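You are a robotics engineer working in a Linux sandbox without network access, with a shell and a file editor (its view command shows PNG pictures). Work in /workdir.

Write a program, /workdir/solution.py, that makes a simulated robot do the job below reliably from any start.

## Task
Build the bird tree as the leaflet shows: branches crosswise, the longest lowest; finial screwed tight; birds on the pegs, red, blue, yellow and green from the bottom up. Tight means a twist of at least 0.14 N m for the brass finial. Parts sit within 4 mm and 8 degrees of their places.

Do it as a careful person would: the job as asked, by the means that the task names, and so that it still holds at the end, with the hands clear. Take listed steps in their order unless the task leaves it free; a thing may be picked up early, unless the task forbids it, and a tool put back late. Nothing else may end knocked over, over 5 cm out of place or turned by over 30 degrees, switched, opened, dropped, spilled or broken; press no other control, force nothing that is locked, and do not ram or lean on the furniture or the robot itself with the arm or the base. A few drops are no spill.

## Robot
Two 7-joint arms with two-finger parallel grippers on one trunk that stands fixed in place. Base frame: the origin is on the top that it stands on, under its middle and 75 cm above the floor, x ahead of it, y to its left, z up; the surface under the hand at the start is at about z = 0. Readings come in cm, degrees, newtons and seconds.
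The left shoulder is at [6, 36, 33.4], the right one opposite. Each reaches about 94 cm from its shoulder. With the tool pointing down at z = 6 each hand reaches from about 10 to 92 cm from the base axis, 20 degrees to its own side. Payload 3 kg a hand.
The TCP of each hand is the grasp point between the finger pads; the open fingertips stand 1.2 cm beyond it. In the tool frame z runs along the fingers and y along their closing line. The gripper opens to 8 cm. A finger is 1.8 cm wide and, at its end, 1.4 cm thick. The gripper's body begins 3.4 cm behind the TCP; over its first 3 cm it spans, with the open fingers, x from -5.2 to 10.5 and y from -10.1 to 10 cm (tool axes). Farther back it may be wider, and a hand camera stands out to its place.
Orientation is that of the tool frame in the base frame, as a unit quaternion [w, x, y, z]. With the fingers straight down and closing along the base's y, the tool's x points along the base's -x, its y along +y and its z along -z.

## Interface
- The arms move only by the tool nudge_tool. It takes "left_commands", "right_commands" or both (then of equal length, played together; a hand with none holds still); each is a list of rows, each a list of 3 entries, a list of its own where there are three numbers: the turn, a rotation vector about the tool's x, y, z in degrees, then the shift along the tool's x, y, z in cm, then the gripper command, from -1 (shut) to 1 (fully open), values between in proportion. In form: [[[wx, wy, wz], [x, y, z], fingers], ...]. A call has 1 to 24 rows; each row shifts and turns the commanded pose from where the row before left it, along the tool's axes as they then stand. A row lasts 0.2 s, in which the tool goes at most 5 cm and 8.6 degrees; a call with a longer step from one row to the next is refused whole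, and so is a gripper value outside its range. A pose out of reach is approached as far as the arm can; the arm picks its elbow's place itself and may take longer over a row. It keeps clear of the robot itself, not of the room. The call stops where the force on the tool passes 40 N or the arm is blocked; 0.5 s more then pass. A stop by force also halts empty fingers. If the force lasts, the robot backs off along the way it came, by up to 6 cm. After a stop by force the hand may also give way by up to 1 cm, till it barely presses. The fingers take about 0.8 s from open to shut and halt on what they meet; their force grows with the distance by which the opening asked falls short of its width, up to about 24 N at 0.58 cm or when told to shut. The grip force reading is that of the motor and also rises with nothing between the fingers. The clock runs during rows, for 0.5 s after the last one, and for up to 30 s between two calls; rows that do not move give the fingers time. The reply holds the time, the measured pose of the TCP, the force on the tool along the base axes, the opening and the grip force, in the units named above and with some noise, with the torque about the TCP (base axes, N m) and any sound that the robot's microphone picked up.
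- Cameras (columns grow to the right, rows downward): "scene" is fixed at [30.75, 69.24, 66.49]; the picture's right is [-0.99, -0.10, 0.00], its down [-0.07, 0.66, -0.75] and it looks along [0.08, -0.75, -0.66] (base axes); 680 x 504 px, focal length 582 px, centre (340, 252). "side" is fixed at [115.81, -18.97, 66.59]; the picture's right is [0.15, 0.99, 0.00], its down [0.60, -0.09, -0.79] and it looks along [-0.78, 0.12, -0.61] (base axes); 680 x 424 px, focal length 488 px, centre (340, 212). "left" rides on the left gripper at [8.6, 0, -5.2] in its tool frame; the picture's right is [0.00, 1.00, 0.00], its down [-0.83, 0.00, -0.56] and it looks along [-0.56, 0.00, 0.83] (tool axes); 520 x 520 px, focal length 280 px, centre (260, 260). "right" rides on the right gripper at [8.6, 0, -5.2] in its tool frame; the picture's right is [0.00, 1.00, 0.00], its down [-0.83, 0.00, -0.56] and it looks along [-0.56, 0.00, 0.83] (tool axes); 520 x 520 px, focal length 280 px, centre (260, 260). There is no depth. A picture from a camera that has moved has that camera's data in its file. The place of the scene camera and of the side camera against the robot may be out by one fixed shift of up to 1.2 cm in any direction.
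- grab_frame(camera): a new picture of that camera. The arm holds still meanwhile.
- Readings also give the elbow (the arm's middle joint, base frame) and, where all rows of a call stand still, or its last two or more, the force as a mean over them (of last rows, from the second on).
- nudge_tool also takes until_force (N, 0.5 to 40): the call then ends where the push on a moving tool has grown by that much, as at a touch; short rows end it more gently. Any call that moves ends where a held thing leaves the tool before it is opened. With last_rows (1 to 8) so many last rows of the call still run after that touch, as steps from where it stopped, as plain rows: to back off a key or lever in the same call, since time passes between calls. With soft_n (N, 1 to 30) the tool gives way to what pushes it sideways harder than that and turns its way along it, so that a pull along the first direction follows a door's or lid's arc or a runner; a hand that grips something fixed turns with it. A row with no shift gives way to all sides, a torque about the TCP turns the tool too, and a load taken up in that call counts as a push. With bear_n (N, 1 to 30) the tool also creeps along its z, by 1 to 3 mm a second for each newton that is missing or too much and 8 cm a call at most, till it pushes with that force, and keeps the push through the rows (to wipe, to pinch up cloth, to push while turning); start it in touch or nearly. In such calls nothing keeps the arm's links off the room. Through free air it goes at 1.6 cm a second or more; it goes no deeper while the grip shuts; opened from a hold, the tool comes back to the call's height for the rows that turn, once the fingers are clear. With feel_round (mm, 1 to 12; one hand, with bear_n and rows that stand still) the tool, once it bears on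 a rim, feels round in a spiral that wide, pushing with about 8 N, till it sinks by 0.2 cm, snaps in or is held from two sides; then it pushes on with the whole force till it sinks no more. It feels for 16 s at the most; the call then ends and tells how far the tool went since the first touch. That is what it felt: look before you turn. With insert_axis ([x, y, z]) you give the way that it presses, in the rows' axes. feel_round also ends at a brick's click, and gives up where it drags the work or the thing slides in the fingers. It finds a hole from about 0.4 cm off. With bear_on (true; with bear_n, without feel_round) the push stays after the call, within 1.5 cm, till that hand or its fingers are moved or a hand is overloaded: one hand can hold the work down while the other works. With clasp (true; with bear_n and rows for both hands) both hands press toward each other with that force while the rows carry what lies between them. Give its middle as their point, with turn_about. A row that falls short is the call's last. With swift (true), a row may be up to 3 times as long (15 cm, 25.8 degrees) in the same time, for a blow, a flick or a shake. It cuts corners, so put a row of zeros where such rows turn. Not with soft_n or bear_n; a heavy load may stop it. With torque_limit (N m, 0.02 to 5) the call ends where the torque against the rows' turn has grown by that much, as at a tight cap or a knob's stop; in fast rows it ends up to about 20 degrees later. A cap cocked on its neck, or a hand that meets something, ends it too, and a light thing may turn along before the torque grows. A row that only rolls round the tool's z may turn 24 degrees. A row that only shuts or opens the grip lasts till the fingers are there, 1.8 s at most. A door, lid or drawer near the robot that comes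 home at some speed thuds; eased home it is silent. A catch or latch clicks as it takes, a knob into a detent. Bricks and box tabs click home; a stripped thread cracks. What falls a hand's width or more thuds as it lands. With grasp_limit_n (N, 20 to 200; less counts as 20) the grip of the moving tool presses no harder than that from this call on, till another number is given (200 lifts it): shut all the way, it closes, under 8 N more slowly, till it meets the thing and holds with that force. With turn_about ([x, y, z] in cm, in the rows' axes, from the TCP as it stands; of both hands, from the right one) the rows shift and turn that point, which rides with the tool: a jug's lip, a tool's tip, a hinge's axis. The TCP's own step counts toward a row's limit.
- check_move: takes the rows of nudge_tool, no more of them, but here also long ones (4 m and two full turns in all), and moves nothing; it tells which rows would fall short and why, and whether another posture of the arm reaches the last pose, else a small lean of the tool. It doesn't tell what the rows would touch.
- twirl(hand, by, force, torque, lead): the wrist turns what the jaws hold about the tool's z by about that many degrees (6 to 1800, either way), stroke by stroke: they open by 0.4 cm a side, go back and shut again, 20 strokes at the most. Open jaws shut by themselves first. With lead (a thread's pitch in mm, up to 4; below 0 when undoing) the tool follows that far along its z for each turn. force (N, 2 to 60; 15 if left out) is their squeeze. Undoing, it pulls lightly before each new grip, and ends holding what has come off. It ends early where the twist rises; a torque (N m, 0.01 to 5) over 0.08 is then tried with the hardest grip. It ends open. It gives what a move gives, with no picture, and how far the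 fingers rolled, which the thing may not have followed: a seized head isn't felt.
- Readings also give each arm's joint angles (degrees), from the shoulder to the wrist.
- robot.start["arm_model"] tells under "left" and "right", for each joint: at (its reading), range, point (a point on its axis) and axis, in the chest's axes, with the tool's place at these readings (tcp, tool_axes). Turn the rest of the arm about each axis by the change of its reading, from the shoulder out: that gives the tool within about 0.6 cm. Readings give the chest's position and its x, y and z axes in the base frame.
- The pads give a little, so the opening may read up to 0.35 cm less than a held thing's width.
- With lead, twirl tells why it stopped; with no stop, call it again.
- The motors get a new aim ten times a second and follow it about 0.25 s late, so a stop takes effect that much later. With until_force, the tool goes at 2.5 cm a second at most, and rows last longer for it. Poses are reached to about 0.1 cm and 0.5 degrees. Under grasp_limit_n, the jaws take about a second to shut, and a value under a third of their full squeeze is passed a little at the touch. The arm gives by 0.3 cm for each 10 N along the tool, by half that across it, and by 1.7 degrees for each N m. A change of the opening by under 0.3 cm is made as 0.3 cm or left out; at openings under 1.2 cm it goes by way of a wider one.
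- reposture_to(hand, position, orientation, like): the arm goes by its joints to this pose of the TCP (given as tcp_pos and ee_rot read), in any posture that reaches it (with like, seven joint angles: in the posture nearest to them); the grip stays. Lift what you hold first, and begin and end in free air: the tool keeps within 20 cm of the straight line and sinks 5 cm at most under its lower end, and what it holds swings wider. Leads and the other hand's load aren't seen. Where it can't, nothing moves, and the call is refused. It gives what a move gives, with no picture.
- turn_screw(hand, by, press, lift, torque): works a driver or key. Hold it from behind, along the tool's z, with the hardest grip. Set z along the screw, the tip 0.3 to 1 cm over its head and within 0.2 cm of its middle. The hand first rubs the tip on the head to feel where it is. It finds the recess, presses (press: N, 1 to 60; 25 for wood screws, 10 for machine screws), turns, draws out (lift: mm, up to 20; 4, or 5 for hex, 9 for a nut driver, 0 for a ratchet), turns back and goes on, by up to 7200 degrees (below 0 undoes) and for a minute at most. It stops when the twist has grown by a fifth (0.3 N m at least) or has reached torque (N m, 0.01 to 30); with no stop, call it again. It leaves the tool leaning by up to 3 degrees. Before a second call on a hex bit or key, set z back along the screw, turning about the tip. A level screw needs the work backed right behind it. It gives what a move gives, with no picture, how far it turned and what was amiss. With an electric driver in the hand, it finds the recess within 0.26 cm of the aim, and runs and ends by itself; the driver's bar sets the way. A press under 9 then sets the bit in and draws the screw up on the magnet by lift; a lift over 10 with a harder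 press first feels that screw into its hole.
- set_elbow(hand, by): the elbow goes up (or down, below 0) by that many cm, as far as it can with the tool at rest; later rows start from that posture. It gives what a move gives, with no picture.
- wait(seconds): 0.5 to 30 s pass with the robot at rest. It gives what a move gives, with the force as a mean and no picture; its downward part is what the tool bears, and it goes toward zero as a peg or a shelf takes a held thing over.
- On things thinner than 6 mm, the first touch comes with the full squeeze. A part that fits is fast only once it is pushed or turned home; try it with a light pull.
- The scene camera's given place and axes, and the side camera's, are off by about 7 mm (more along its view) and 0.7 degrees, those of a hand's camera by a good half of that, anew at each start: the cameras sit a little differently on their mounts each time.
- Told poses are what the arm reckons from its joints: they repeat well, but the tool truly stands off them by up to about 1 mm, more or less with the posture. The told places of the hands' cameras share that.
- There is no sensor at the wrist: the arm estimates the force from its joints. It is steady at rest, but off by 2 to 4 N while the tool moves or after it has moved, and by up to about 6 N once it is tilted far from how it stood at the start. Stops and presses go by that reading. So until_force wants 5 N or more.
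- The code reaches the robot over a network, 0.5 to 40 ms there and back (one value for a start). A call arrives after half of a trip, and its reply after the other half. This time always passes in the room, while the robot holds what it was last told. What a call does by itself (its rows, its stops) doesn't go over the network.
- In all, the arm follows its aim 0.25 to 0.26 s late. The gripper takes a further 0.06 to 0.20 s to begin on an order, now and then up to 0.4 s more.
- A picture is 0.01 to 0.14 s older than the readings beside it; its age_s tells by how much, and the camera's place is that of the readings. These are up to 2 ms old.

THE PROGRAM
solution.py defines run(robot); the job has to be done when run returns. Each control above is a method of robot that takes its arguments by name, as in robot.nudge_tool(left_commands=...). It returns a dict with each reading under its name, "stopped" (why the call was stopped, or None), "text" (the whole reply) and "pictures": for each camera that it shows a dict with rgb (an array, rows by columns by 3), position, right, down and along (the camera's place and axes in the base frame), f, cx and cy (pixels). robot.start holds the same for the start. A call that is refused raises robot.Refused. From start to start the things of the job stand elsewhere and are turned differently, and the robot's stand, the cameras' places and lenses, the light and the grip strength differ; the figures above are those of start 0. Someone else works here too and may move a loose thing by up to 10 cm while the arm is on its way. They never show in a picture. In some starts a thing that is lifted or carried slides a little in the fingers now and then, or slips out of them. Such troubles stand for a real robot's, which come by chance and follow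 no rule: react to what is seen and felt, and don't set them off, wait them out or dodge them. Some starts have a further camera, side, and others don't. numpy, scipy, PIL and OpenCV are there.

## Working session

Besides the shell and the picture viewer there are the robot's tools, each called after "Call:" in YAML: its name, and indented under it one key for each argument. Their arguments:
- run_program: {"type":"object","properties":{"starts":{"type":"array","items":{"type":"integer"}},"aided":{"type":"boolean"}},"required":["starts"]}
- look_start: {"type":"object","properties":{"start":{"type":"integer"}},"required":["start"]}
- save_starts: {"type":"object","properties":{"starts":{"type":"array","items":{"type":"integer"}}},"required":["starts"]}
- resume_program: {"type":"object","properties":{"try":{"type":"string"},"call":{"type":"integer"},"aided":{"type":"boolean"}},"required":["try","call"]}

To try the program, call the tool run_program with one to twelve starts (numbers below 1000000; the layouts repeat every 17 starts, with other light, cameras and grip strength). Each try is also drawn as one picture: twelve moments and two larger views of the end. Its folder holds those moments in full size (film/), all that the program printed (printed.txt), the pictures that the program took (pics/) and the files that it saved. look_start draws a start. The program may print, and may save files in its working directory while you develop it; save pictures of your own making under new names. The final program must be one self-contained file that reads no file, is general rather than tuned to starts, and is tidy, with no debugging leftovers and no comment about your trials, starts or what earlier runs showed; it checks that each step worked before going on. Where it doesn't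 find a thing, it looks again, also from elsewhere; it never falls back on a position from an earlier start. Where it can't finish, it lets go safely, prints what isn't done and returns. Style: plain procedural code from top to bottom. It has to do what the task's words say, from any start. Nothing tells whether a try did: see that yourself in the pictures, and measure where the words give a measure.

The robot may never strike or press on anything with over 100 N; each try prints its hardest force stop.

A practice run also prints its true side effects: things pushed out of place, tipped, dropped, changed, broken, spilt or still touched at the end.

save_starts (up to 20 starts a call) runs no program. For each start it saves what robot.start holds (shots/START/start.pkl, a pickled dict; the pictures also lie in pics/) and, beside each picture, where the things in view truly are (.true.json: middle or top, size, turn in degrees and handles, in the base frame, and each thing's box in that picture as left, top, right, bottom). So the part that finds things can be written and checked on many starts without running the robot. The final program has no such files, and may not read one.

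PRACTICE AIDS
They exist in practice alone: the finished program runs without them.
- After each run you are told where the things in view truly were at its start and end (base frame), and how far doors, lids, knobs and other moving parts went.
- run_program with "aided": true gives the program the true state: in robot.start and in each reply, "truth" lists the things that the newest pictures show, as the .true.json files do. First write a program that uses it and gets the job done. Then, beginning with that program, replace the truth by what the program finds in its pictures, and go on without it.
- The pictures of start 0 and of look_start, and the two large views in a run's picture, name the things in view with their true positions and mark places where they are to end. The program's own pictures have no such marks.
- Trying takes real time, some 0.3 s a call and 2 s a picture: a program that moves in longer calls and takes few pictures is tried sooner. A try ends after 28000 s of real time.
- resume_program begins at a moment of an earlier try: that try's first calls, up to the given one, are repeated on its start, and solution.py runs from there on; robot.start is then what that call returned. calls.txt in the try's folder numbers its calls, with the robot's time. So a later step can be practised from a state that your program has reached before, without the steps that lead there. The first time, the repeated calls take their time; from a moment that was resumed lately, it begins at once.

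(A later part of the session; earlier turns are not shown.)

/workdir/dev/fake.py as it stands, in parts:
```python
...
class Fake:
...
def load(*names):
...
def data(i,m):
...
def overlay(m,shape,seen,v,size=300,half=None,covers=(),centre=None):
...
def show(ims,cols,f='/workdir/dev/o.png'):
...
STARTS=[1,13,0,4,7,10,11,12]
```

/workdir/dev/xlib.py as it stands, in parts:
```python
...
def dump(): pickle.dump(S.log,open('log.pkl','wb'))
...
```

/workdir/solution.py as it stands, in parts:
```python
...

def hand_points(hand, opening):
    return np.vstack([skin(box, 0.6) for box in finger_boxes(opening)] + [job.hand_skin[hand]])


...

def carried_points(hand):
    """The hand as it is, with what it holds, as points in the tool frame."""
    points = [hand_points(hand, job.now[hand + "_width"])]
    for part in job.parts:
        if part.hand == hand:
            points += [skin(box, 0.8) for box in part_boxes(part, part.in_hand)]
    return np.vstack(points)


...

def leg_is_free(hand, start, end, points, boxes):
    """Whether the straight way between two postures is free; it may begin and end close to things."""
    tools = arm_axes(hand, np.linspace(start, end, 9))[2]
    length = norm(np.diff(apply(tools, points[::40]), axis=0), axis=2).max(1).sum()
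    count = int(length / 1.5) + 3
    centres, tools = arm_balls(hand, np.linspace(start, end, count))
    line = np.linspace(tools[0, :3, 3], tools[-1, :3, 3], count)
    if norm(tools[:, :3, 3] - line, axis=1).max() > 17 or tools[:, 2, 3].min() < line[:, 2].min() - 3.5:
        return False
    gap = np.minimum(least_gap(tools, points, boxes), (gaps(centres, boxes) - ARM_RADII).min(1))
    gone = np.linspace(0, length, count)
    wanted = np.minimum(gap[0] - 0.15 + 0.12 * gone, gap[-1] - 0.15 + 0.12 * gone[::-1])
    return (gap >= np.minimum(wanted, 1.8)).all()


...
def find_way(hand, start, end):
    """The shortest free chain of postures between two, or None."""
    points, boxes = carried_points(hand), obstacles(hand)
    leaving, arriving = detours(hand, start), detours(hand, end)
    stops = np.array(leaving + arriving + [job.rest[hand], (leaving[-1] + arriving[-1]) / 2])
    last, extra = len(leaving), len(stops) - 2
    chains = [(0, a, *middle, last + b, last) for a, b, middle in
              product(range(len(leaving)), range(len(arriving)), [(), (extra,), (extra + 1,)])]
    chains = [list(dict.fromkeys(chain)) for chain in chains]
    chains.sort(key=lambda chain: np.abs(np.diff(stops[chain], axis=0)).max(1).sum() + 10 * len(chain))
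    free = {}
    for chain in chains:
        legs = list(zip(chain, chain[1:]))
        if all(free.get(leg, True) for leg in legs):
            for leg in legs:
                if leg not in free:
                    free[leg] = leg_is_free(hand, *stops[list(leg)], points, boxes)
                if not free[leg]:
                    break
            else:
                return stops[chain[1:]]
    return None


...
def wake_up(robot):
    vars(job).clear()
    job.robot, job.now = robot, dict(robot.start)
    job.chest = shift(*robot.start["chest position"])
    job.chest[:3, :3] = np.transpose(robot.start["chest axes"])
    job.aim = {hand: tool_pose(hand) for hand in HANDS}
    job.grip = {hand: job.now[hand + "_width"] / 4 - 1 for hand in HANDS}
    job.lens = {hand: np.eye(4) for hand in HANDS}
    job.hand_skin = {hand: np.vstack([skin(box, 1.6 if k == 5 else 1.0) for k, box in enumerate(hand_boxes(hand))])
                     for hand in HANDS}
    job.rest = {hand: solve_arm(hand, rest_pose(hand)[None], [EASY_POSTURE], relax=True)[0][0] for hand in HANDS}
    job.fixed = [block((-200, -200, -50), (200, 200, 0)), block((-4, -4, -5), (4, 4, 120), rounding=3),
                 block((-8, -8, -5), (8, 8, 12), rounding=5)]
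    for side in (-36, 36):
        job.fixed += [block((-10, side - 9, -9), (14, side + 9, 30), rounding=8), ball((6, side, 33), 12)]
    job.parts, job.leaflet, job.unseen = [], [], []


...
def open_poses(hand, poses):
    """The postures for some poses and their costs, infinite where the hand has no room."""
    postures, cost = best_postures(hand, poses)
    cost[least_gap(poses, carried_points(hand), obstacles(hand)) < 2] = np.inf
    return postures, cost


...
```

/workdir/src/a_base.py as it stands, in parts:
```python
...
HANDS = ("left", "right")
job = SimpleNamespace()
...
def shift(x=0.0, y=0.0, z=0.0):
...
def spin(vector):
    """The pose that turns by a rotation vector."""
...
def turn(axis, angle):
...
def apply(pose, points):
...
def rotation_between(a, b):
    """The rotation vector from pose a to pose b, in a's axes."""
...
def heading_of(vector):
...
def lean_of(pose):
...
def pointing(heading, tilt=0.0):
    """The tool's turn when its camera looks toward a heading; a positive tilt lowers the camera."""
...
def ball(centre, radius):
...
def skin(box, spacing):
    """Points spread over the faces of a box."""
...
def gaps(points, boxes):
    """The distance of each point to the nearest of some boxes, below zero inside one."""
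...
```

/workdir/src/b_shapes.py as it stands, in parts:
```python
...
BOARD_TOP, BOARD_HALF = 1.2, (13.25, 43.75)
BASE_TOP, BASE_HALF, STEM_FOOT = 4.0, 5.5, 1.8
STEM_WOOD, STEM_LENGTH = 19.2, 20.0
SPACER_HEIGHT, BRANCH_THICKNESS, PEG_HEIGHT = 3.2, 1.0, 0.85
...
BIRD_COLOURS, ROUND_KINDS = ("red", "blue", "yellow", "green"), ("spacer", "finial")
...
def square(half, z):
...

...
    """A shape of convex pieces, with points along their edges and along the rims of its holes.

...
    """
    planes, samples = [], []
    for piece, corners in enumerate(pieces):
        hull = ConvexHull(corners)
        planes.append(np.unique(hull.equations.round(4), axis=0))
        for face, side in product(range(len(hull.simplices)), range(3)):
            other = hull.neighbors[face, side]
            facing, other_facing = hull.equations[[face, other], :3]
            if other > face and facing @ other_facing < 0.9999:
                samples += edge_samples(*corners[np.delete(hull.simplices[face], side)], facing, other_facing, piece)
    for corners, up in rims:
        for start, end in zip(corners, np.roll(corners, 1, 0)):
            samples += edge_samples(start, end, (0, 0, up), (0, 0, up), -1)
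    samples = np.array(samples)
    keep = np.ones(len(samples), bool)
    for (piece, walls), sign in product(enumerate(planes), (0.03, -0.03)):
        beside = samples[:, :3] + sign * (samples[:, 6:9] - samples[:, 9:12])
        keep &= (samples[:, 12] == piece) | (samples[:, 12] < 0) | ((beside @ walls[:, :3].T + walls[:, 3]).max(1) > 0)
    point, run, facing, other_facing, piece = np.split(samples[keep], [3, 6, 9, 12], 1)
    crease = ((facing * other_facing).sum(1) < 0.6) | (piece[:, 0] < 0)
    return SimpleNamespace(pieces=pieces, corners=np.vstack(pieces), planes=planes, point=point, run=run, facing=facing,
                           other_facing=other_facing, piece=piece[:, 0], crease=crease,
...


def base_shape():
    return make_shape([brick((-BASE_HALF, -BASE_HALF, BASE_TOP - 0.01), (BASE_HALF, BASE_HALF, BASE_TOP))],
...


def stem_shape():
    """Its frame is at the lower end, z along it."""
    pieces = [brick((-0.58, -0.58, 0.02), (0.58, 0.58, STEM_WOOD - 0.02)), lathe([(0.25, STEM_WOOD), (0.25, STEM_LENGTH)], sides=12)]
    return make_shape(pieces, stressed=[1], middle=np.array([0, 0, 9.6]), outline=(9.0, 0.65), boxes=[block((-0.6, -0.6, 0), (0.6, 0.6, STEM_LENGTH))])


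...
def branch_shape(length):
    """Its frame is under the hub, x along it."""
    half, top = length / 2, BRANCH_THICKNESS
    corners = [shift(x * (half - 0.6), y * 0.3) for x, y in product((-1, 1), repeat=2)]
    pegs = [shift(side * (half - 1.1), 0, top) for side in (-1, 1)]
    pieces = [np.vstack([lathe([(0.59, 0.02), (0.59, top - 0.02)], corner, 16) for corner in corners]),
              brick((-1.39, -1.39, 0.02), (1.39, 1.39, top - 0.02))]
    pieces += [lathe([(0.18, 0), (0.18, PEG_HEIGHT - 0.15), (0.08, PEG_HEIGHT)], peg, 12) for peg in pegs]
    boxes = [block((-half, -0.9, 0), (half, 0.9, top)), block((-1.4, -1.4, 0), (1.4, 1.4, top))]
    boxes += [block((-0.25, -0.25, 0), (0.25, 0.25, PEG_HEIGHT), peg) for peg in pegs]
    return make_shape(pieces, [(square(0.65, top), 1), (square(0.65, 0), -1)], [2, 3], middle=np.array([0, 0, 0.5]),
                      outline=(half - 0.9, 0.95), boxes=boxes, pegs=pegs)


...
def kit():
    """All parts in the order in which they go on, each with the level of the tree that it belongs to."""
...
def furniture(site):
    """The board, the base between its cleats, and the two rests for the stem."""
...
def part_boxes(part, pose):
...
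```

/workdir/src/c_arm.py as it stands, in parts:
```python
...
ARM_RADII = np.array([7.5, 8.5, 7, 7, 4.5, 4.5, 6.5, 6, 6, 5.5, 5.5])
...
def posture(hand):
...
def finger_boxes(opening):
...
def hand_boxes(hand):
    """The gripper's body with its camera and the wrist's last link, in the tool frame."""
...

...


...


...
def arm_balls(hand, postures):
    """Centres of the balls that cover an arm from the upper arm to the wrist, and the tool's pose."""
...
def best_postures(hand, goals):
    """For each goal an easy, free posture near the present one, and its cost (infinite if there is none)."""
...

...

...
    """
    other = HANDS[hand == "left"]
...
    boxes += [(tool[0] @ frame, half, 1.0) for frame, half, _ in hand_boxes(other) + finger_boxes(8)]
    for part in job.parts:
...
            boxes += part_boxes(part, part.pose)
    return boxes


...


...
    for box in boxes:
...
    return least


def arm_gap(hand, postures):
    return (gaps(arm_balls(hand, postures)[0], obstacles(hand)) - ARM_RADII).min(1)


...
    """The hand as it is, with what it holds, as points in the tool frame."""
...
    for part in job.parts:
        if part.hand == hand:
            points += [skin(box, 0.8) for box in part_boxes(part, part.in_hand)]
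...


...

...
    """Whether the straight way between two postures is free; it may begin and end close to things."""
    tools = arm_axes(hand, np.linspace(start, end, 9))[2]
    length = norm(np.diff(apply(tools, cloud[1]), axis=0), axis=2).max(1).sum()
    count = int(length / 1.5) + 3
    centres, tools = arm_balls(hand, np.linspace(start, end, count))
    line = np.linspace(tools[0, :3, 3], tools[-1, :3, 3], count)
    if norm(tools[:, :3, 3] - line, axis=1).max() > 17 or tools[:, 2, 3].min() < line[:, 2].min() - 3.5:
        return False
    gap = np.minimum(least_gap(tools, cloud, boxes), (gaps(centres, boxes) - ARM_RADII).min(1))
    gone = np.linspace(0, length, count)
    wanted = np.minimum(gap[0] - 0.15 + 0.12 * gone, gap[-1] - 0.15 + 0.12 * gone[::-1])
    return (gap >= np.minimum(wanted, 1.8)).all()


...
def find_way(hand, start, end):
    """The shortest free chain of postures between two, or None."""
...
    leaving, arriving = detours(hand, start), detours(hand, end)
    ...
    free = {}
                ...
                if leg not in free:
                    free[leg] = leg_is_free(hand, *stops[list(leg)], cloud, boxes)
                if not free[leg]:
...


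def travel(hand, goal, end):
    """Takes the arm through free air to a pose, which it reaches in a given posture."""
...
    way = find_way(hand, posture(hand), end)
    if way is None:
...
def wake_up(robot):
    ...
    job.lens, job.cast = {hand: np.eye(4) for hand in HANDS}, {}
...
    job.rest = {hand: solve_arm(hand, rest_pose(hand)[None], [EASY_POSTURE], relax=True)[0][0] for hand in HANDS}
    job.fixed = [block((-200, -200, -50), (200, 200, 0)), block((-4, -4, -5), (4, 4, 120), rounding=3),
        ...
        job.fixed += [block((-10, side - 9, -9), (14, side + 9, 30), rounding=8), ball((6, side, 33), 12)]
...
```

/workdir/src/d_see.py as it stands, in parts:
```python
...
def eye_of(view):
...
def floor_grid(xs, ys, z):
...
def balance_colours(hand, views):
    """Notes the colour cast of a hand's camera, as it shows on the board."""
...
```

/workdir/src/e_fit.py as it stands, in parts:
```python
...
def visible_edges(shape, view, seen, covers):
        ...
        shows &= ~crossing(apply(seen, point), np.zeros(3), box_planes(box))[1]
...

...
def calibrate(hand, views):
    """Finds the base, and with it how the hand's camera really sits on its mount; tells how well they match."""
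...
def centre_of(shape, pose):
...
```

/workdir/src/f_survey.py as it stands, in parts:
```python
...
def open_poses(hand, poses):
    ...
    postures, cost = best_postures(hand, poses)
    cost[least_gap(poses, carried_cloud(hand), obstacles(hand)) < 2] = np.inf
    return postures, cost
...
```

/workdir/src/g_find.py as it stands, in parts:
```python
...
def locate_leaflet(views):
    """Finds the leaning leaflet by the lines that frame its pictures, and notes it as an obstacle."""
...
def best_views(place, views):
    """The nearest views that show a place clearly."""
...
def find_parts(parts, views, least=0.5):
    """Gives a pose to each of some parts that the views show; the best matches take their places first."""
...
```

```bash
cd /workdir; python - <<'EOF'
def sub(f,a,b,n=1):
    s=open(f).read();assert a in s,(f,a);open(f,'w').write(s.replace(a,b) if n==0 else s.replace(a,b,n))
sub('src/b_shapes.py','''def make_shape(pieces, rims=(), **more):
    """A shape of convex pieces, with points along their edges and along the rims of its holes."""''','''def make_shape(pieces, rims=(), stressed=(), **more):
    """A shape of convex pieces, with points along their edges and along the rims of its holes.

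    The edges of the stressed pieces count for more in a fit.
    """''')
sub('src/b_shapes.py','''                           other_facing=other_facing, piece=piece[:, 0], crease=crease, **more)''','''                           other_facing=other_facing, piece=piece[:, 0], crease=crease,
                           stress=np.where(np.isin(piece[:, 0], stressed), 5, 1), **more)''')
sub('src/b_shapes.py','return make_shape(pieces, middle=np.array([0, 0, 9.6])','return make_shape(pieces, stressed=[1], middle=np.array([0, 0, 9.6])')
sub('src/b_shapes.py','(square(0.65, 0), -1)], middle','(square(0.65, 0), -1)], [2, 3], middle')
sub('src/b_shapes.py','''                      [(square(0.63, BASE_TOP), 1)])''','''                      [(square(0.63, BASE_TOP), 1)], middle=np.array([0, 0, BASE_TOP]))''')
sub('src/e_fit.py','''    return point[shows], normal[shows], np.minimum(10 * norm(run, axis=1), 8)[shows], outline[shows]''','''    weight = np.minimum(10 * norm(run, axis=1), 8) * shape.stress[index]
    return point[shows], normal[shows], weight[shows], outline[shows]''')
s=open('src/c_arm.py').read()
a=s.index('def obstacles(');b=s.index('def arm_gap(')
s=s[:a]+'''def obstacles(hand, without=None):
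    """All that a hand must keep clear of: first what is fixed, then the leaflet, the other arm and the parts."""
    other = HANDS[hand == "left"]
    centres, tool = arm_balls(other, job.rest[other][None] if job.planning else posture(other)[None])
    boxes = job.fixed + job.unseen + job.leaflet
    boxes += [ball(centre, radius + 1) for centre, radius in zip(centres[0], ARM_RADII)]
    boxes += [(tool[0] @ frame, half, 1.0) for frame, half, _ in hand_boxes(other) + finger_boxes(8)]
    for part in job.parts:
        if part.pose is not None and part.hand is None and part is not without:
            boxes += part_boxes(part, part.pose)
    return boxes


def clustered(points):
    """Points in equally long groups that each lie close together, with the groups' centres and radii."""
    cell = np.unique(np.floor(points / 3.5), axis=0, return_inverse=True)[1].ravel()
    groups = [points[cell == k] for k in range(cell.max() + 1)]
    groups = np.array([np.resize(group[first:first + 24], (24, 3)) for group in groups for first in range(0, len(group), 24)])
    centres = (groups.min(1) + groups.max(1)) / 2
    return groups, centres, norm(groups - centres[:, None], axis=2).max(1)


def least_gap(poses, cloud, boxes):
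    """For each pose, the least distance from a clustered cloud that rides on it to some boxes, 3 at most."""
    groups, centres, radii = cloud
    least, placed, middle = np.full(len(poses), 3.0), apply(poses, centres), centres.mean(0)
    reach, middles = (norm(centres - middle, axis=1) + radii).max(), apply(poses, middle[None])[:, 0]
    for box in boxes:
        near = np.flatnonzero((gaps(middles, [box]) - reach < least) & (least > -0.3))
        if len(near):
            gap = gaps(placed[near], [box])
            least[near] = np.minimum(least[near], (gap + radii).min(1))
            pose, group = np.nonzero((gap - radii < least[near, None]) & (least[near, None] > -0.3))
            np.minimum.at(least, near[pose], gaps(apply(poses[near[pose]], groups[group]), [box]).min(1))
    return least


'''+s[b:]
s=s.replace('''def hand_points(hand, opening):
    return np.vstack([skin(box, 0.6) for box in finger_boxes(opening)] + [job.hand_skin[hand]])
''','''def finger_points(opening):
    return np.vstack([skin(box, 0.6) for box in finger_boxes(opening)])


def body_points(hand):
    return np.vstack([skin(box, 1.4 if k == 5 else 0.9) for k, box in enumerate(hand_boxes(hand))])
''')
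s=s.replace('''def carried_points(hand):
    """The hand as it is, with what it holds, as points in the tool frame."""
    points = [hand_points(hand, job.now[hand + "_width"])]''','''def carried_cloud(hand):
    """The hand as it is, with what it holds, as points in the tool frame."""
    points = [job.body[hand][0].reshape(-1, 3), finger_points(job.now[hand + "_width"])]''').replace("    return np.vstack(points)\n","    return clustered(np.unique(np.vstack(points), axis=0))\n")
s=s.replace('def leg_is_free(hand, start, end, points, boxes):','def leg_is_free(hand, start, end, cloud, boxes):').replace('apply(tools, points[::40])','apply(tools, cloud[1])').replace('least_gap(tools, points, boxes)','least_gap(tools, cloud, boxes)').replace('points, boxes = carried_points(hand), obstacles(hand)','cloud, boxes = carried_cloud(hand), obstacles(hand)').replace('*stops[list(leg)], points, boxes)','*stops[list(leg)], cloud, boxes)')
s=s.replace('''    job.hand_skin = {hand: np.vstack([skin(box, 1.6 if k == 5 else 1.0) for k, box in enumerate(hand_boxes(hand))])
                     for hand in HANDS}
''','''    job.body = {hand: clustered(body_points(hand)) for hand in HANDS}
''')
s=s.replace("job.rest[other][None] if job.planning else posture(other)[None]","job.rest[other][None] if other == job.busy else posture(other)[None]") if False else s
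s=s.replace("    centres, tool = arm_balls(other, job.rest[other][None] if job.planning else posture(other)[None])\n","    centres, tool = arm_balls(other, (posture(other) if hand == job.moving else job.rest[other])[None])\n")
s=s.replace('''    """Takes the arm through free air to a pose, which it reaches in a given posture."""
''','''    """Takes the arm through free air to a pose, which it reaches in a given posture."""
    job.moving = hand
''').replace("    job.parts, job.leaflet, job.unseen = [], [], []","    job.parts, job.leaflet, job.unseen, job.moving = [], [], [], None")
s=s.replace('''then the leaflet, the other arm and the parts."""''','''then the leaflet, the other arm and the parts.

    A hand that waits for its turn will find the other arm at rest.
    """''')
open('src/c_arm.py','w').write(s)
sub('src/f_survey.py','least_gap(poses, carried_points(hand), obstacles(hand)) < 2','least_gap(poses, carried_cloud(hand), obstacles(hand)) < 2')
EOF
cat > src/h_plan.py <<'EOF'
# ---------------------------------------------------------------- where each part belongs

JAW_ROOM, LOOK_BACK, AIM_BACK, STEP_ASIDE, LONGEST_SLIDE = 1.2, 7.0, 4.0, 2.2, 7.0


def mate_of(part):
    """The thing that a part goes into or onto."""
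    if part.kind in BIRD_COLOURS:
        return [other for other in job.parts if other.kind == "branch"][part.level]
    return job.base if part.kind == "stem" else job.parts[0]


def seats(part):
    """The poses in which a part is in its place, and how far above them it begins to go on."""
    mate, quarters = mate_of(part).pose, [turn("z", angle) for angle in range(0, 360, 90)]
    if part.kind == "stem":
        return mate @ shift(z=STEM_FOOT) @ np.array(quarters), BASE_TOP - STEM_FOOT
    if part.kind in BIRD_COLOURS:
        forward = turn("z", heading_of(job.site[:, 0]) - heading_of(mate[:, 0]))
        pegs = [mate @ peg @ forward for peg in mate_of(part).shape.pegs]
        perched = [other.pose[:3, 3] for other in job.parts if other.kind == part.kind and other.built and other is not part]
        return np.array([peg for peg in pegs if all(norm(peg[:3, 3] - foot) > 4 for foot in perched)]), PEG_HEIGHT
    height = BASE_TOP - STEM_FOOT + part.level * (SPACER_HEIGHT + BRANCH_THICKNESS)
    turns = [turn("z", angle) for angle in range(0, 360, 15)]
    if part.kind == "finial":
        height = STEM_WOOD
    elif part.kind == "branch":
        height, turns = height + SPACER_HEIGHT, quarters[1 - part.level % 2::2]
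    else:
        turns = turns[::2] + [about @ shift(z=SPACER_HEIGHT) @ turn("x", 180) for about in turns[::2]]
    return mate @ shift(z=height) @ np.array(turns), STEM_LENGTH - height


# ---------------------------------------------------------------- choosing a grasp

def grasp_list(part):
    """Ways to grip a part: its turn as the jaws close, the tool's pose on it then, its width and a cost."""
    still, pitches = np.eye(4), range(-180, 180, 10)
    if part.kind == "stem":
        return [(turn("z", roll), shift(z=z) @ pointing(side, pitch) @ shift(z=-0.2), 1.18,
                 abs(roll) / 25 + abs(z - 10) / 10 + abs(pitch + 70) / 60)
                for roll, z, side, pitch in product((-16, -8, 0, 8, 16), (8, 10, 12), range(0, 360, 90), range(-120, -50, 10))]
    if part.kind == "branch":
        rolls = [shift(z=0.5) @ turn("x", roll) @ shift(z=-0.5) for roll in (0, -9, 9, -18, 18)]
        spots = [x for x in (0, -3, 3, -5, 5, -7, 7) if abs(x) < part.shape.outline[0] - 1.5]
        holds = [(shift(x, 0, z), 1.8 if x else 2.8, abs(x) / 4 + z - 1.4) for x in spots for z in (1.4, 1.7)]
        holds += [(shift(x, 0, 0.5) @ turn("x", side) @ shift(z=z), 1.0, abs(x) / 4 + 1)
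                  for x in spots if x for side in (-90, 90) for z in (0, 0.5)]
        return [(roll, hold @ pointing(side, pitch), width, cost + (k + 1) // 2 * 0.4)
                for (k, roll), (hold, width, cost), side, pitch in product(enumerate(rolls), holds, (0, 180), range(-50, 40, 10))]
    width, holds = {"spacer": (3.0, [(1.6, 0.1), (2.2, 0.1), (1.0, 0.1), (1.6, 0.6), (2.2, 0.6)]),
                    "finial": (2.42, [(0.8, 0.3), (0.8, 0.65)])}.get(part.kind, (2.75, [(1.1, 0.35), (1.1, 0.7), (0.65, 0.1)]))
    sides = range(0, 360, 30 if part.kind == "spacer" else 15)
    return [(still, shift(z=z) @ pointing(side, pitch) @ shift(z=-back), width, back / 2 + abs(z - holds[0][0]) / 3)
            for (z, back), side, pitch in product(holds, sides, pitches)]


def grasps_of(part):
    """The grasps in which the hand is clear of the part itself, as a table."""
    if not hasattr(part.shape, "grasps"):
        roll, tool, width, cost = map(np.array, zip(*grasp_list(part)))
        clear = np.min([least_gap(tool, job.body[hand], part.shape.boxes) for hand in HANDS], 0) > 0.3
        if part.kind in BIRD_COLOURS:
            clear &= least_gap(tool, clustered(finger_points(width[0])), part.shape.boxes[2:]) > 0.15
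        part.shape.grasps = np.rec.fromarrays([(roll @ tool)[clear], tool[clear], width[clear], cost[clear]], dtype=[
            ("taken", float, (4, 4)), ("held", float, (4, 4)), ("width", float), ("cost", float)])
    return part.shape.grasps


def room_for(hand, part, tools, widths, steps):
    """The least room that the opened hand has at some poses, each shifted by some steps along its own axes.

    Below zero it has too little. The part that it works on is not in its way.
    """
    boxes, room = obstacles(hand, part), np.full(len(tools), 2.5)
    for width in np.unique(widths):
        fingers = clustered(finger_points(width + JAW_ROOM))
        for step in steps:
            some = np.flatnonzero((widths == width) & (room > 0))
            poses = tools[some] @ shift(*step)
            gap = np.minimum(least_gap(poses, job.body[hand], boxes) - 0.45,
                             least_gap(poses, fingers, boxes[len(job.fixed):]) - 0.15)
            room[some] = np.where(least_gap(poses, fingers, job.fixed) < 0.12, -1, np.minimum(room[some], gap))
    return room


def way_out(back):
    """The steps by which the hand backs off a part and looks at it from either side."""
    return [(0, 0, -z) for z in np.arange(0, back, 2)] + [(0, side * STEP_ASIDE, -back) for side in (-1, 1)]


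def tightness(room):
    return np.where(room > 0, 0.35 / (np.abs(room) + 0.25), np.inf)


def with_reach(hand, tools, cost):
    """Costs of tool poses with that of the arm's posture added, infinite where it does not get there."""
    cost, some = np.array(cost, float), np.flatnonzero(np.isfinite(cost))
    if len(some):
        keys = np.hstack([np.round(tools[some, :3, 3] / 4), np.round(tools[some, :3, :2].reshape(-1, 6) * 4)])
        _, first, alike = np.unique(keys + 0.0, axis=0, return_index=True, return_inverse=True)
        cost[some] += best_postures(hand, tools[some[first]])[1][alike.ravel()]
    return cost


def ground_costs(hand, part, tools, widths):
    """What it costs to take up or put down a part with the tool at some poses."""
    cost = np.full(len(tools), np.inf)
    down = np.flatnonzero(tools[:, 2, 2] < -0.45)
    cost[down] = tightness(room_for(hand, part, tools[down], widths[down], way_out(LOOK_BACK))) + 1 + tools[down, 2, 2]
    return with_reach(hand, tools, cost)


def raised(tools, seat, height):
    """Tool poses shifted along the way in which a part goes onto its seat."""
    tools = np.array(tools)
    tools[..., :3, 3] += np.multiply.outer(height, seat[:3, 2])
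    return tools


def mount_costs(hand, part, held, widths):
    """For each way to hold a part and each of its seats: the cost, and how high above the seat it is let go."""
    poses, entry = seats(part)
    tools = (poses @ held[:, None]).reshape(-1, 4, 4)
    keys = np.column_stack([tools[:, :3].reshape(-1, 12), np.repeat(widths, len(poses))]).round(2)
    _, first, alike = np.unique(keys + 0.0, axis=0, return_index=True, return_inverse=True)
    tools, widths = tools[first], np.repeat(widths, len(poses))[first]
    room, drop = np.where(tools[:, 2, 2] < 0.2, 2.5, -1.0), np.full(len(tools), np.inf)
    if part.kind == "finial":
        room[tools[:, :3, 2] @ poses[0, :3, 2] > -0.9985] = -1
    some = np.flatnonzero(room > 0)
    room[some] = room_for(hand, part, raised(tools[some], poses[0], entry + 0.7), widths[some], way_out(AIM_BACK))
    cost = np.full(len(tools), np.inf)
    highest = min(LONGEST_SLIDE, max(entry - 3, 0)) if part.kind in ("spacer", "branch") else 0.5 * (part.kind == "finial")
    for height in sorted({*np.arange(0, entry, 1.0), highest})[::-1]:
        some = np.flatnonzero(room > 0)
        lowered = raised(tools[some], poses[0], height)
        room[some] = np.minimum(room[some], room_for(hand, part, lowered, widths[some], [(0, 0, 0)]))
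        if height <= highest:
            here = tightness(np.minimum(room[some], room_for(hand, part, lowered, widths[some], way_out(AIM_BACK)[1:])))
            better = here + 0.15 * height < cost[some]
            cost[some[better]], drop[some[better]] = here[better] + 0.15 * height, height
    cost = with_reach(hand, raised(tools, poses[0], entry), cost + 0.8 * np.maximum(0.5 - tools[:, 2, 0], 0))
    return cost[alike].reshape(len(held), -1), drop[alike].reshape(len(held), -1)


def free_spots(part):
    """Clear places on the board, well apart from each other, the roomiest first."""
    spots = apply(job.site, floor_grid(np.array([-11.0, -6, 0, 6, 11]), np.arange(-38.0, 39, 4), BOARD_TOP).reshape(-1, 3))
    above = spots[:, None] + [(0, 0, 2), (0, 0, 8)]
    room = gaps(above, obstacles("left", part)[1:len(job.fixed) - 6] + obstacles("left", part)[len(job.fixed) - 5:]).min(1)
    merit = np.where(room > 4, np.minimum(room, 11) - norm(spots[:, :2] - (48, 0), axis=1) / 7, -np.inf)
    chosen = []
    while len(chosen) < 4 and np.isfinite(merit.max()):
        chosen.append(spots[merit.argmax()])
        merit[norm(spots - chosen[-1], axis=1) < 9] = -np.inf
    return chosen


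def stances(part, spot):
    """Ways to stand a part on a spot, and what it then costs to mount it from there."""
    key = tuple(spot.round())
    if key not in job.stances:
        if "mountable" not in job.stances:
            grasps = grasps_of(part)
            grasps = grasps[grasps.held[:, 2, 2] < -0.55]
            job.stances["mountable"] = [(hand, grasps, mount_costs(hand, part, grasps.held, grasps.width)[0].min(1) + grasps.cost)
                                        for hand in HANDS]
        poses = np.array([shift(*spot) @ turn("z", angle) for angle in range(0, 360, 30)])
        cost = np.full(len(poses), np.inf)
        for hand, grasps, mounting in job.stances["mountable"]:
            best = np.argsort(mounting)[:min(25, np.isfinite(mounting).sum())]
            tools = (poses[:, None] @ grasps.taken[best]).reshape(-1, 4, 4)
            taking = ground_costs(hand, part, tools, np.tile(grasps.width[best], len(poses)))
            cost = np.minimum(cost, (taking.reshape(len(poses), -1) + mounting[best]).min(1, initial=np.inf))
        job.stances[key] = poses, cost
    return job.stances[key]


def set_down_costs(hand, part, held, widths, poses, costs):
    """For each way to hold a part: the least cost to stand it in one of some poses, and the tool's pose for that.

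    A part that is let go a little tilted rights itself.
    """
    best, chosen = np.full(len(held), np.inf), np.array(held)
    for tilt in (0, -6, 6, -12, 12, -17, 17) if not part.shape.outline[0] else (0,):
        some = np.flatnonzero(best > 2 + costs.min() + abs(tilt) / 6)
        tools = poses[:, None] @ np.array([spin(tilt * tool[:3, 1]) @ tool for tool in held[some]]).reshape(-1, 4, 4)
        corners = apply(tools[0] @ inv(held[some]), part.shape.corners)
        tools[..., 2, 3] += poses[0, 2, 3] + 0.05 - corners[..., 2].min(1)
        cost = ground_costs(hand, part, tools.reshape(-1, 4, 4), np.tile(widths[some], len(poses)))
        cost = cost.reshape(len(poses), -1) + costs[:, None] + abs(tilt) / 6
        better = cost.min(0) < best[some]
        best[some[better]] = cost.min(0)[better]
        chosen[some[better]] = tools[cost.argmin(0), np.arange(len(some))][better]
    return best, chosen


def choose_grasp(part, hands, like=None):
    """The hand and grasp with which a loose part gets onto its seat, or else onto a spot from which it does.

    With like, only grasps that are turned much like that pose count.
    """
    options = []
    for hand in hands:
        grasps = grasps_of(part)
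        if like is not None:
            grasps = grasps[norm(rotation_between(like, part.pose @ grasps.taken), axis=1) < 25]
        cost = ground_costs(hand, part, part.pose @ grasps.taken, grasps.width) + grasps.cost
        if np.isfinite(cost).any():
            options.append((hand, grasps[np.isfinite(cost)], cost[np.isfinite(cost)]))
    for spot in [None] + free_spots(part):
        best = (np.inf, None, None)
        for hand, grasps, cost in options:
            if spot is None:
                cost = cost + mount_costs(hand, part, grasps.held, grasps.width)[0].min(1)
            else:
                some = np.argsort(cost - 4 * (lean_of(part.pose) > 40) * np.abs(grasps.held[:, 2, 2]) * (grasps.held[:, 2, 2] < 0))[:40]
                grasps = grasps[some]
                cost = cost[some] + set_down_costs(hand, part, grasps.held, grasps.width, *stances(part, spot))[0]
            best = min(best, (cost.min(), hand, grasps[cost.argmin()]), key=lambda option: option[0])
        if np.isfinite(best[0]):
            job.debug_plan = (best[0], spot)
            return best[1:]
    return None, None

EOF
cat > dev/tp.py <<'EOF'
"plans every step offline on the surveyed layouts"
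import sys,time,os,pickle;sys.path.insert(0,'/workdir/dev')
from fake import *
np.set_printoptions(precision=1,suppress=True,linewidth=170)
m=load();inv=np.linalg.inv
def desc(T):
    T=inv(m.job.site)@T
    return f"(h{m.heading_of(np.cross(T[:3,1],[0,0,-1])):.0f} t{np.degrees(np.arctan2(-T[2,0],-T[2,2])):.0f} r{np.degrees(np.arcsin(T[2,1])):.0f} z{T[2,3]:.1f})"
for i in ([int(a) for a in sys.argv[1:]] or STARTS):
    f=f'/workdir/dev/survey{i}.pkl'
    if not os.path.exists(f):
        D=data(i,m)
        for h in m.HANDS: m.calibrate(h,D['base_'+h]);m.calibrate(h,[v for v in D['base_'+h]+D['table']+D['over'] if v.camera==h]);m.balance_colours(h,D['base_'+h])
        m.locate_leaflet(D['table']+D['over'][1:3]);m.job.parts=m.kit();m.find_parts(m.job.parts,D['table']+D['base_left']+D['base_right'])
        pickle.dump((m.job.site,m.job.leaflet,[p.pose for p in m.job.parts]),open(f,'wb'))
    m.wake_up(Fake(i%17));J=m.job;J.site,J.leaflet,poses=pickle.load(open(f,'rb'));J.parts=m.kit();J.fixed+=m.furniture(J.site)
    J.base=m.SimpleNamespace(pose=J.site)
    for h in m.HANDS: J.now[h+'_joint angles']=J.rest[h]
    for p,P in zip(J.parts,poses): p.pose=P
    print('== start',i,'stem dir',(inv(J.site)@J.parts[0].pose)[:3,2])
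    for p in J.parts:
        J.stances={};s=f"{p.name[:12]:12} l{m.lean_of(p.pose):.0f}";t=time.time()
        for k in range(3):
            h,g=m.choose_grasp(p,m.HANDS)
            if h is None: s+=' NO PLAN';p.pose=m.seats(p)[0][0];break
            c,spot=J.debug_plan;s+=f" | {h[0]} c{c:.1f} w{g.width} x{g.held[0,3]:.0f} {desc(p.pose@g.taken)}"
            if spot is None:
                c,d=m.mount_costs(h,p,g.held[None],np.array([g.width]));k=c[0].argmin();p.pose=m.seats(p)[0][k]
                s+=f" -> {desc(p.pose@g.held)} drop {d[0,k]:.1f} mc{c[0,k]:.1f}"
                if p.kind=='stem': p.pose=m.seats(p)[0][0]
                break
            T=m.set_down_costs(h,p,g.held[None],np.array([g.width]),*m.stances(p,spot))[1][0];P=T@inv(g.held)
            s+=f" -> DOWN {desc(T)} lean{m.lean_of(P):.0f} at{m.apply(inv(J.site),spot[None])[0,:2]}";p.pose=m.shift(*spot)@m.turn('z',m.heading_of(P[:,0]))
        p.built=True;print(s,f'[{time.time()-t:.1f}s]')
EOF
python dev/tp.py 1 13
```

```text
== start 1 stem dir [-0.  1.  0.]
stem         l90 NO PLAN [0.1s]
spacer 1     l0 | l c5.4 w3.0 x0 (h-120 t-50 r0 z3.7) -> (h30 t-50 r0 z6.6) drop 7.0 mc2.7 [1.4s]
23 cm branch l1 | r c4.4 w1.8 x3 (h-90 t-10 r1 z2.7) -> (h-90 t-10 r0 z8.9) drop 6.0 mc2.1 [1.1s]
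spacer 2     l89 | r c4.1 w3.0 x-1 (h-6 t19 r0 z1.9) -> (h150 t-70 r0 z10.6) drop 2.0 mc1.6 [1.5s]
20 cm branch l1 | r c3.7 w1.8 x3 (h-90 t-10 r1 z2.7) -> (h180 t-10 r0 z13.1) drop 2.0 mc1.6 [1.2s]
spacer 3     l0 | r c3.1 w3.0 x0 (h-90 t-10 r0 z2.9) -> (h-120 t-10 r0 z14.1) drop 6.4 mc1.9 [1.6s]
15 cm branch l2 | r c2.8 w2.8 x0 (h-90 t-10 r-2 z2.8) -> (h-90 t-10 r0 z17.3) drop 3.2 mc1.5 [0.9s]
spacer 4     l90 | l c3.7 w3.0 x-1 (h0 t20 r0 z1.9) -> (h30 t-70 r0 z18.4) drop 1.0 mc1.8 [1.2s]
12 cm branch l1 | r c2.8 w2.8 x0 (h91 t-21 r-1 z2.8) -> (h180 t-20 r0 z21.5) drop 0.0 mc1.2 [0.6s]
finial       l0 NO PLAN [0.2s]
first red bi l0 | r c3.3 w2.75 x0 (h-83 t-30 r0 z2.9) -> (h-150 t-30 r0 z9.9) drop 0.0 mc1.3 [0.7s]
second red b l0 | r c5.2 w2.75 x0 (h42 t-30 r0 z3.0) -> (h150 t-30 r0 z9.9) drop 0.0 mc1.3 [0.4s]
first blue b l0 | r c3.3 w2.75 x0 (h125 t-30 r0 z2.9) -> (h165 t-30 r0 z14.1) drop 0.0 mc1.2 [0.6s]
second blue  l0 | l c3.7 w2.75 x-0 (h-163 t-30 r0 z2.8) -> (h15 t-30 r0 z14.1) drop 0.0 mc1.4 [0.5s]
first yellow l0 NO PLAN [1.0s]
second yello l0 NO PLAN [0.9s]
first green  l0 | r c2.6 w2.75 x0 (h-91 t-20 r0 z1.7) -> (h-180 t-20 r0 z22.6) drop 0.0 mc1.1 [0.5s]
second green l0 | r c2.9 w2.75 x0 (h31 t-20 r0 z1.8) -> (h-180 t-20 r0 z22.6) drop 0.0 mc1.1 [0.6s]
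== start 13 stem dir [-0. -1. -0.]
stem         l90 NO PLAN [0.1s]
spacer 1     l0 | l c4.6 w3.0 x0 (h135 t-50 r0 z3.8) -> (h90 t-50 r0 z6.6) drop 7.0 mc2.4 [1.4s]
23 cm branch l1 | r c4.2 w1.8 x-3 (h90 t-20 r1 z2.9) -> (h-90 t-20 r0 z8.9) drop 6.0 mc2.0 [1.6s]
spacer 2     l0 | l c3.6 w3.0 x0 (h135 t-50 r0 z2.6) -> (h90 t-50 r0 z10.8) drop 3.0 mc1.8 [1.1s]
20 cm branch l2 | l c3.9 w2.8 x0 (h2 t-20 r2 z2.9) -> (h-0 t-20 r0 z13.1) drop 7.0 mc2.2 [1.4s]
spacer 3     l90 | r c3.2 w3.0 x-0 (h177 t-0 r0 z1.4) -> (h90 t-90 r0 z14.0) drop 2.0 mc1.7 [2.1s]
15 cm branch l1 | r c3.1 w2.8 x0 (h90 t-20 r1 z3.0) -> (h-90 t-20 r0 z17.3) drop 3.2 mc1.6 [1.3s]
spacer 4     l0 | l c2.6 w3.0 x0 (h105 t-20 r0 z2.4) -> (h60 t-20 r0 z18.9) drop 1.0 mc1.3 [1.8s]
12 cm branch l9 | r c2.4 w2.8 x0 (h-143 t-17 r6 z2.3) -> (h-180 t-10 r0 z21.2) drop 0.0 mc1.3 [1.0s]
finial       l0 NO PLAN [0.2s]
first red bi l0 | r c3.4 w2.75 x0 (h-110 t-30 r0 z2.9) -> (h150 t-30 r0 z9.9) drop 0.0 mc1.3 [0.6s]
second red b l0 | r c4.3 w2.75 x0 (h111 t-30 r0 z3.0) -> (h-150 t-30 r0 z9.9) drop 0.0 mc1.4 [0.5s]
first blue b l0 NO PLAN [0.2s]
second blue  l0 | r c2.9 w2.75 x0 (h-138 t-20 r0 z2.9) -> (h-150 t-20 r0 z14.2) drop 0.0 mc1.3 [0.4s]
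first yellow l0 NO PLAN [1.0s]
second yello l0 NO PLAN [0.1s]
first green  l0 | r c2.6 w2.75 x0 (h-176 t-20 r0 z3.0) -> (h-165 t-20 r0 z22.6) drop 0.0 mc1.1 [0.7s]
second green l93 NO PLAN [0.1s]
```

```bash
cd /workdir; cat > dev/tq.py <<'EOF'
import sys,time,os,pickle;sys.path.insert(0,'/workdir/dev')
from fake import *
np.set_printoptions(precision=2,suppress=True,linewidth=170)
m=load();inv=np.linalg.inv
def setup(i,upto):
    m.wake_up(Fake(i%17));J=m.job;J.site,J.leaflet,poses=pickle.load(open(f'/workdir/dev/survey{i}.pkl','rb'));J.parts=m.kit();J.fixed+=m.furniture(J.site)
    J.base=m.SimpleNamespace(pose=J.site);J.stances={}
    for h in m.HANDS: J.now[h+'_joint angles']=J.rest[h]
    for p,P in zip(J.parts,poses): p.pose=P
    for p in J.parts[:upto]: p.pose=m.seats(p)[0][0];p.built=True
    return J.parts[upto]
if __name__=='__main__':
  for i,k in [(1,0),(1,9),(1,14),(13,12),(13,15),(13,17)]:
    p=setup(i,k);g=m.grasps_of(p);print(i,p.name,len(g),(inv(m.job.site)@p.pose)[:3,3],p.pose[:3,3])
    for h in m.HANDS:
        T=p.pose@g.taken;d=T[:,2,2]<-.45
        r0=m.room_for(h,p,T[d],g.width[d],[(0,0,0)]);r=m.room_for(h,p,T[d],g.width[d],m.way_out(7))
        c=m.ground_costs(h,p,T,g.width);mc=m.mount_costs(h,p,g.held,g.width)[0].min(1)
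        print('  ',h,d.sum(),(r0>0).sum(),(r>0).sum(),np.isfinite(c).sum(),'mount',np.isfinite(mc).sum(),'both',np.isfinite(mc+c).sum())
    print('  spots',[m.apply(inv(m.job.site),s[None])[0,:2] for s in m.free_spots(p)])
  D=data(13,m)
  for h in m.HANDS: m.calibrate(h,D['base_'+h]);m.calibrate(h,[v for v in D['base_'+h]+D['table']+D['over'] if v.camera==h])
  P=pickle.load(open(f'/workdir/dev/survey13.pkl','rb'))[2][0];sh=m.stem_shape()
  show([overlay(m,sh,inv(m.eye_of(v))@P,v,300,half=4,centre=(0,0,z)) for v in m.best_views(m.centre_of(sh,P),D['table']+D['base_right']) for z in (1,19)],6)
EOF
python dev/tq.py
```

```text
1 stem 380 [-10.83 -37.05   2.38] [ 41.69 -54.07   2.38]
   left 95 0 0 0 mount 220 both 0
   right 95 0 0 0 mount 240 both 0
  spots [array([-11.,  26.]), array([-0., 14.]), array([-11.,   6.]), array([-11., -10.])]
1 finial 1728 [12.13  2.98  1.05] [ 64.71 -14.07   1.05]
   left 624 0 0 0 mount 48 both 0
   right 624 0 0 0 mount 48 both 0
  spots [array([-0., 18.]), array([ 11., -18.]), array([-11.,  26.]), array([  6., -26.])]
1 first yellow bird 1060 [-4.73 41.61  1.21] [47.9  24.57  1.21]
   left 354 80 80 80 mount 4 both 0
   right 354 80 80 72 mount 8 both 0
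  spots [array([-11.,  22.]), array([-6., 30.]), array([ 0., 38.]), array([11., 38.])]
13 first blue bird 1060 [-3.23 39.16  1.26] [12.09 22.13  1.26]
   left 354 3 3 0 mount 240 both 0
   right 354 3 3 0 mount 133 both 0
  spots [array([ 11., -18.]), array([  6., -26.]), array([11., 30.]), array([ 11., -34.])]
13 second yellow bird 1060 [15.28 17.    0.18] [40.85 19.57  0.18]
   left 354 0 0 0 mount 4 both 0
   right 354 0 0 0 mount 4 both 0
  spots [array([ 11., -18.]), array([11., 18.]), array([  6., -26.]), array([ 6., 26.])]
13 second green bird 1060 [-15.    15.31   1.39] [20.65 -3.04  1.39]
   left 70 0 0 0 mount 312 both 0
   right 70 0 0 0 mount 280 both 0
  spots [array([ 11., -18.]), array([11., 18.]), array([  6., -26.]), array([-6., 22.])]
```

View /workdir/dev/o.png

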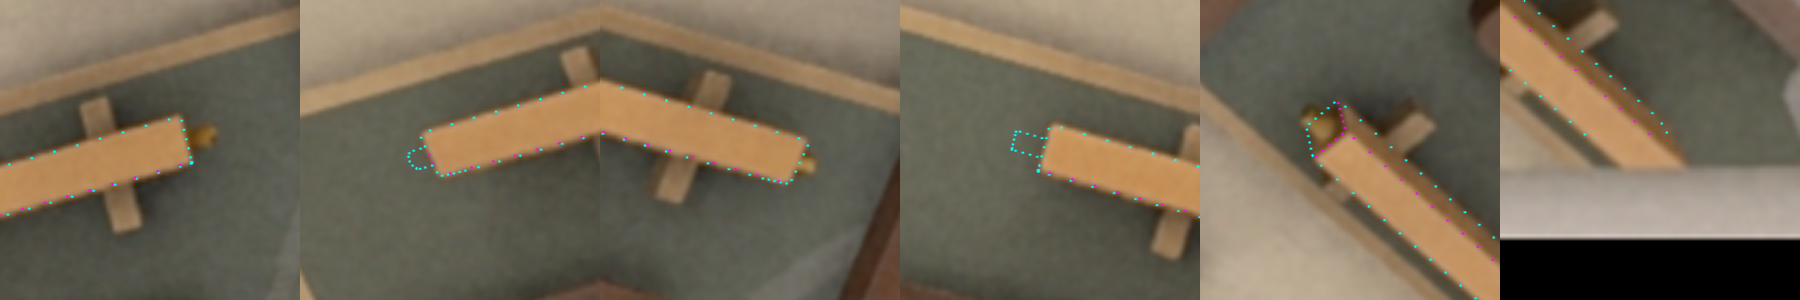

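```bash
cd /workdir; cat > dev/tr.py <<'EOF'
from tq import *
for k in (10,12,14):
    p=setup(1,k);S,entry=m.seats(p);S=S[0];print(p.name,(inv(m.job.site)@S)[:3,3])
    sides=list(range(0,181,10));pit=list(range(-90,41,10))
    print('side  ',' '.join(f'{s:4d}' for s in sides))
    for b in pit:
        row=[]
        for sgn in (1,-1):
            G=np.array([m.shift(z=1.1)@m.pointing(sgn*s,b)@m.shift(z=-.7) for s in sides]);w=np.full(len(G),2.75)
            r=np.min([m.room_for('right',p,m.raised(S@G,S,h),w,m.way_out(4)) for h in (0,1.5)],0)
            tail=m.least_gap(G,m.clustered(m.finger_points(2.75)),p.shape.boxes[2:])
            row.append((r,tail))
        r=np.maximum(row[0][0],row[1][0])
        if (r>0).any(): print(f'{b:4d}  ',' '.join((f'{x:3.1f}' if x>0 else '  .')+('t' if t<.15 else ' ') for x,t in zip(r,row[0][1])))
EOF
cd dev; python tr.py
```

```text
first red bird [ -0.  -10.4   8.2]
side      0   10   20   30   40   50   60   70   80   90  100  110  120  130  140  150  160  170  180
 -90     .    .  0.0  0.0  0.0  0.2t 0.4t 0.6t 0.8t 0.9t 0.8t 0.0t   .t   .t   .t   .t   .    .    . 
 -80     .    .    .    .  0.0t 0.3t 0.5t 0.7t 0.8t 0.9t 0.8t 0.7t   .t   .t   .t   .t   .    .    . 
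 -70     .    .    .    .  0.1t 0.4t 0.6t 0.7t 0.9t 0.9t 0.9t 0.7t 0.6t 0.3t   .t   .t   .    .    . 
 -60     .    .    .    .  0.2t 0.5t 0.6t 0.7t 0.9t 0.9t 0.9t 0.7t 0.6t 0.5t 0.2t   .t   .    .    . 
 -50     .    .    .  0.1  0.4  0.4t 0.6t 0.7t 0.9t 0.9t 0.9t 0.7t 0.6t 0.4t 0.4t 0.1t   .    .    . 
 -40     .    .  0.0  0.3  0.5t 0.5t 0.5t 0.7t 0.8t 0.9t 0.8t 0.7t 0.5t 0.5t 0.5t 0.3t 0.0    .    . 
 -30     .    .  0.1  0.4  0.5t 0.5t 0.5t 0.7t 0.8t 0.8t 0.8t 0.7t 0.5t 0.5t 0.5t 0.4t 0.1    .    . 
 -20     .    .    .    .  0.4t 0.6t 0.6t 0.4t 0.3t 0.3t 0.3t 0.4t 0.6t 0.6t 0.4t   .t   .    .    . 
 -10     .    .    .    .    .t 0.2t   .t   .t   .t   .t   .t   .t   .t 0.2t   .t   .    .    .    . 
  30     .    .  0.1  0.0t   .t   .t   .t 0.0t 0.4t 0.5t 0.4t 0.0t   .t   .t   .t 0.0  0.1    .    . 
  40     .    .  0.0  0.3t 0.5t 0.5t 0.5t 0.7t 0.8t 0.9t 0.8t 0.7t 0.5t 0.5t 0.5t 0.3  0.0    .    . 
first blue bird [-8.9  0.  12.4]
side      0   10   20   30   40   50   60   70   80   90  100  110  120  130  140  150  160  170  180
 -60     .    .    .    .    .t   .t   .t   .t   .t   .t   .t   .t   .t 0.2t   .t   .t   .    .    . 
 -50     .    .    .    .    .    .t   .t   .t   .t   .t   .t   .t 0.1t 0.4t 0.4t 0.6t 0.7  0.9  0.9 
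 -40     .    .    .    .    .t   .t   .t   .t   .t   .t   .t   .t   .t 0.5t 0.5t 0.5t 0.7  0.8  0.9 
 -30     .    .    .    .    .t   .t   .t   .t   .t   .t   .t   .t   .t 0.5t 0.5t 0.5t 0.7  0.8  0.8 
 -20     .    .    .    .    .t   .t   .t   .t   .t   .t   .t   .t   .t 0.3t 0.6t 0.6t   .    .    . 
 -10     .    .    .    .    .t   .t   .t   .t   .t   .t   .t   .t   .t   .t 0.2t   .    .    .    . 
  30   0.5  0.4  0.0    .t   .t   .t   .t   .t   .t   .t   .t   .t   .t   .t   .t   .    .    .    . 
  40   0.3  0.1  0.3  0.5t 0.5t 0.5t   .t   .t   .t   .t   .t   .t   .t   .t   .t   .    .    .    . 
first yellow bird [ 0.  -6.4 16.6]
side      0   10   20   30   40   50   60   70   80   90  100  110  120  130  140  150  160  170  180
 -90     .    .    .    .  0.0  0.2t 0.4t 0.6t 0.6t 0.5t 0.6t 0.6t 0.4t 0.2t 0.0t   .t   .    .    . 
 -80     .    .    .    .  0.0t 0.3t 0.5t 0.7t 0.8t 0.9t 0.8t 0.7t 0.5t 0.3t 0.0t   .t   .    .    . 
 -70     .    .    .    .  0.1t 0.4t 0.6t 0.7t 0.9t 0.9t 0.9t 0.7t 0.6t 0.4t 0.1t   .t   .    .    . 
 -60     .    .    .    .  0.2t 0.5t 0.6t 0.7t 0.9t 0.9t 0.9t 0.7t 0.6t 0.5t 0.2t   .t   .    .    . 
 -50     .    .    .  0.0  0.4  0.4t 0.6t 0.7t 0.9t 0.9t 0.9t 0.7t 0.6t 0.4t 0.4t 0.0t   .    .    . 
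 -40     .    .    .    .  0.5t 0.5t 0.5t 0.7t 0.8t 0.9t 0.8t 0.7t 0.5t 0.5t 0.5t   .t   .    .    . 
 -30     .    .    .    .  0.3t 0.5t 0.5t 0.7t 0.8t 0.9t 0.8t 0.7t 0.5t 0.5t 0.3t   .t   .    .    . 
 -20     .    .    .    .  0.1t 0.6t 0.6t 0.7t 0.8t 1.0t 0.8t 0.7t 0.6t 0.6t 0.1t   .t   .    .    . 
 -10     .    .    .    .    .t 0.1t 0.7t 0.7t 0.6t 0.6t 0.6t 0.7t 0.7t 0.1t   .t   .    .    .    . 
   0     .    .    .    .    .t   .t 0.3t 0.3t 0.1t 0.0t 0.1t 0.3t 0.3t   .t   .t   .    .    .    . 
  10     .    .    .    .    .t 0.1t 0.3t 0.3t 0.4t 0.5t 0.4t 0.3t 0.3t 0.1t   .t   .    .    .    . 
  20     .    .    .    .t 0.1t 0.6t 0.6t 0.7t 0.8t 1.0t 0.8t 0.7t 0.6t 0.6t 0.1t   .    .    .    . 
  30     .    .    .    .t 0.3t 0.5t 0.5t 0.7t 0.8t 0.9t 0.8t 0.7t 0.5t 0.5t 0.3t   .    .    .    . 
  40     .    .    .    .t 0.5t 0.5t 0.5t 0.7t 0.8t 0.9t 0.8t 0.7t 0.5t 0.5t 0.5t   .    .    .    . 
```

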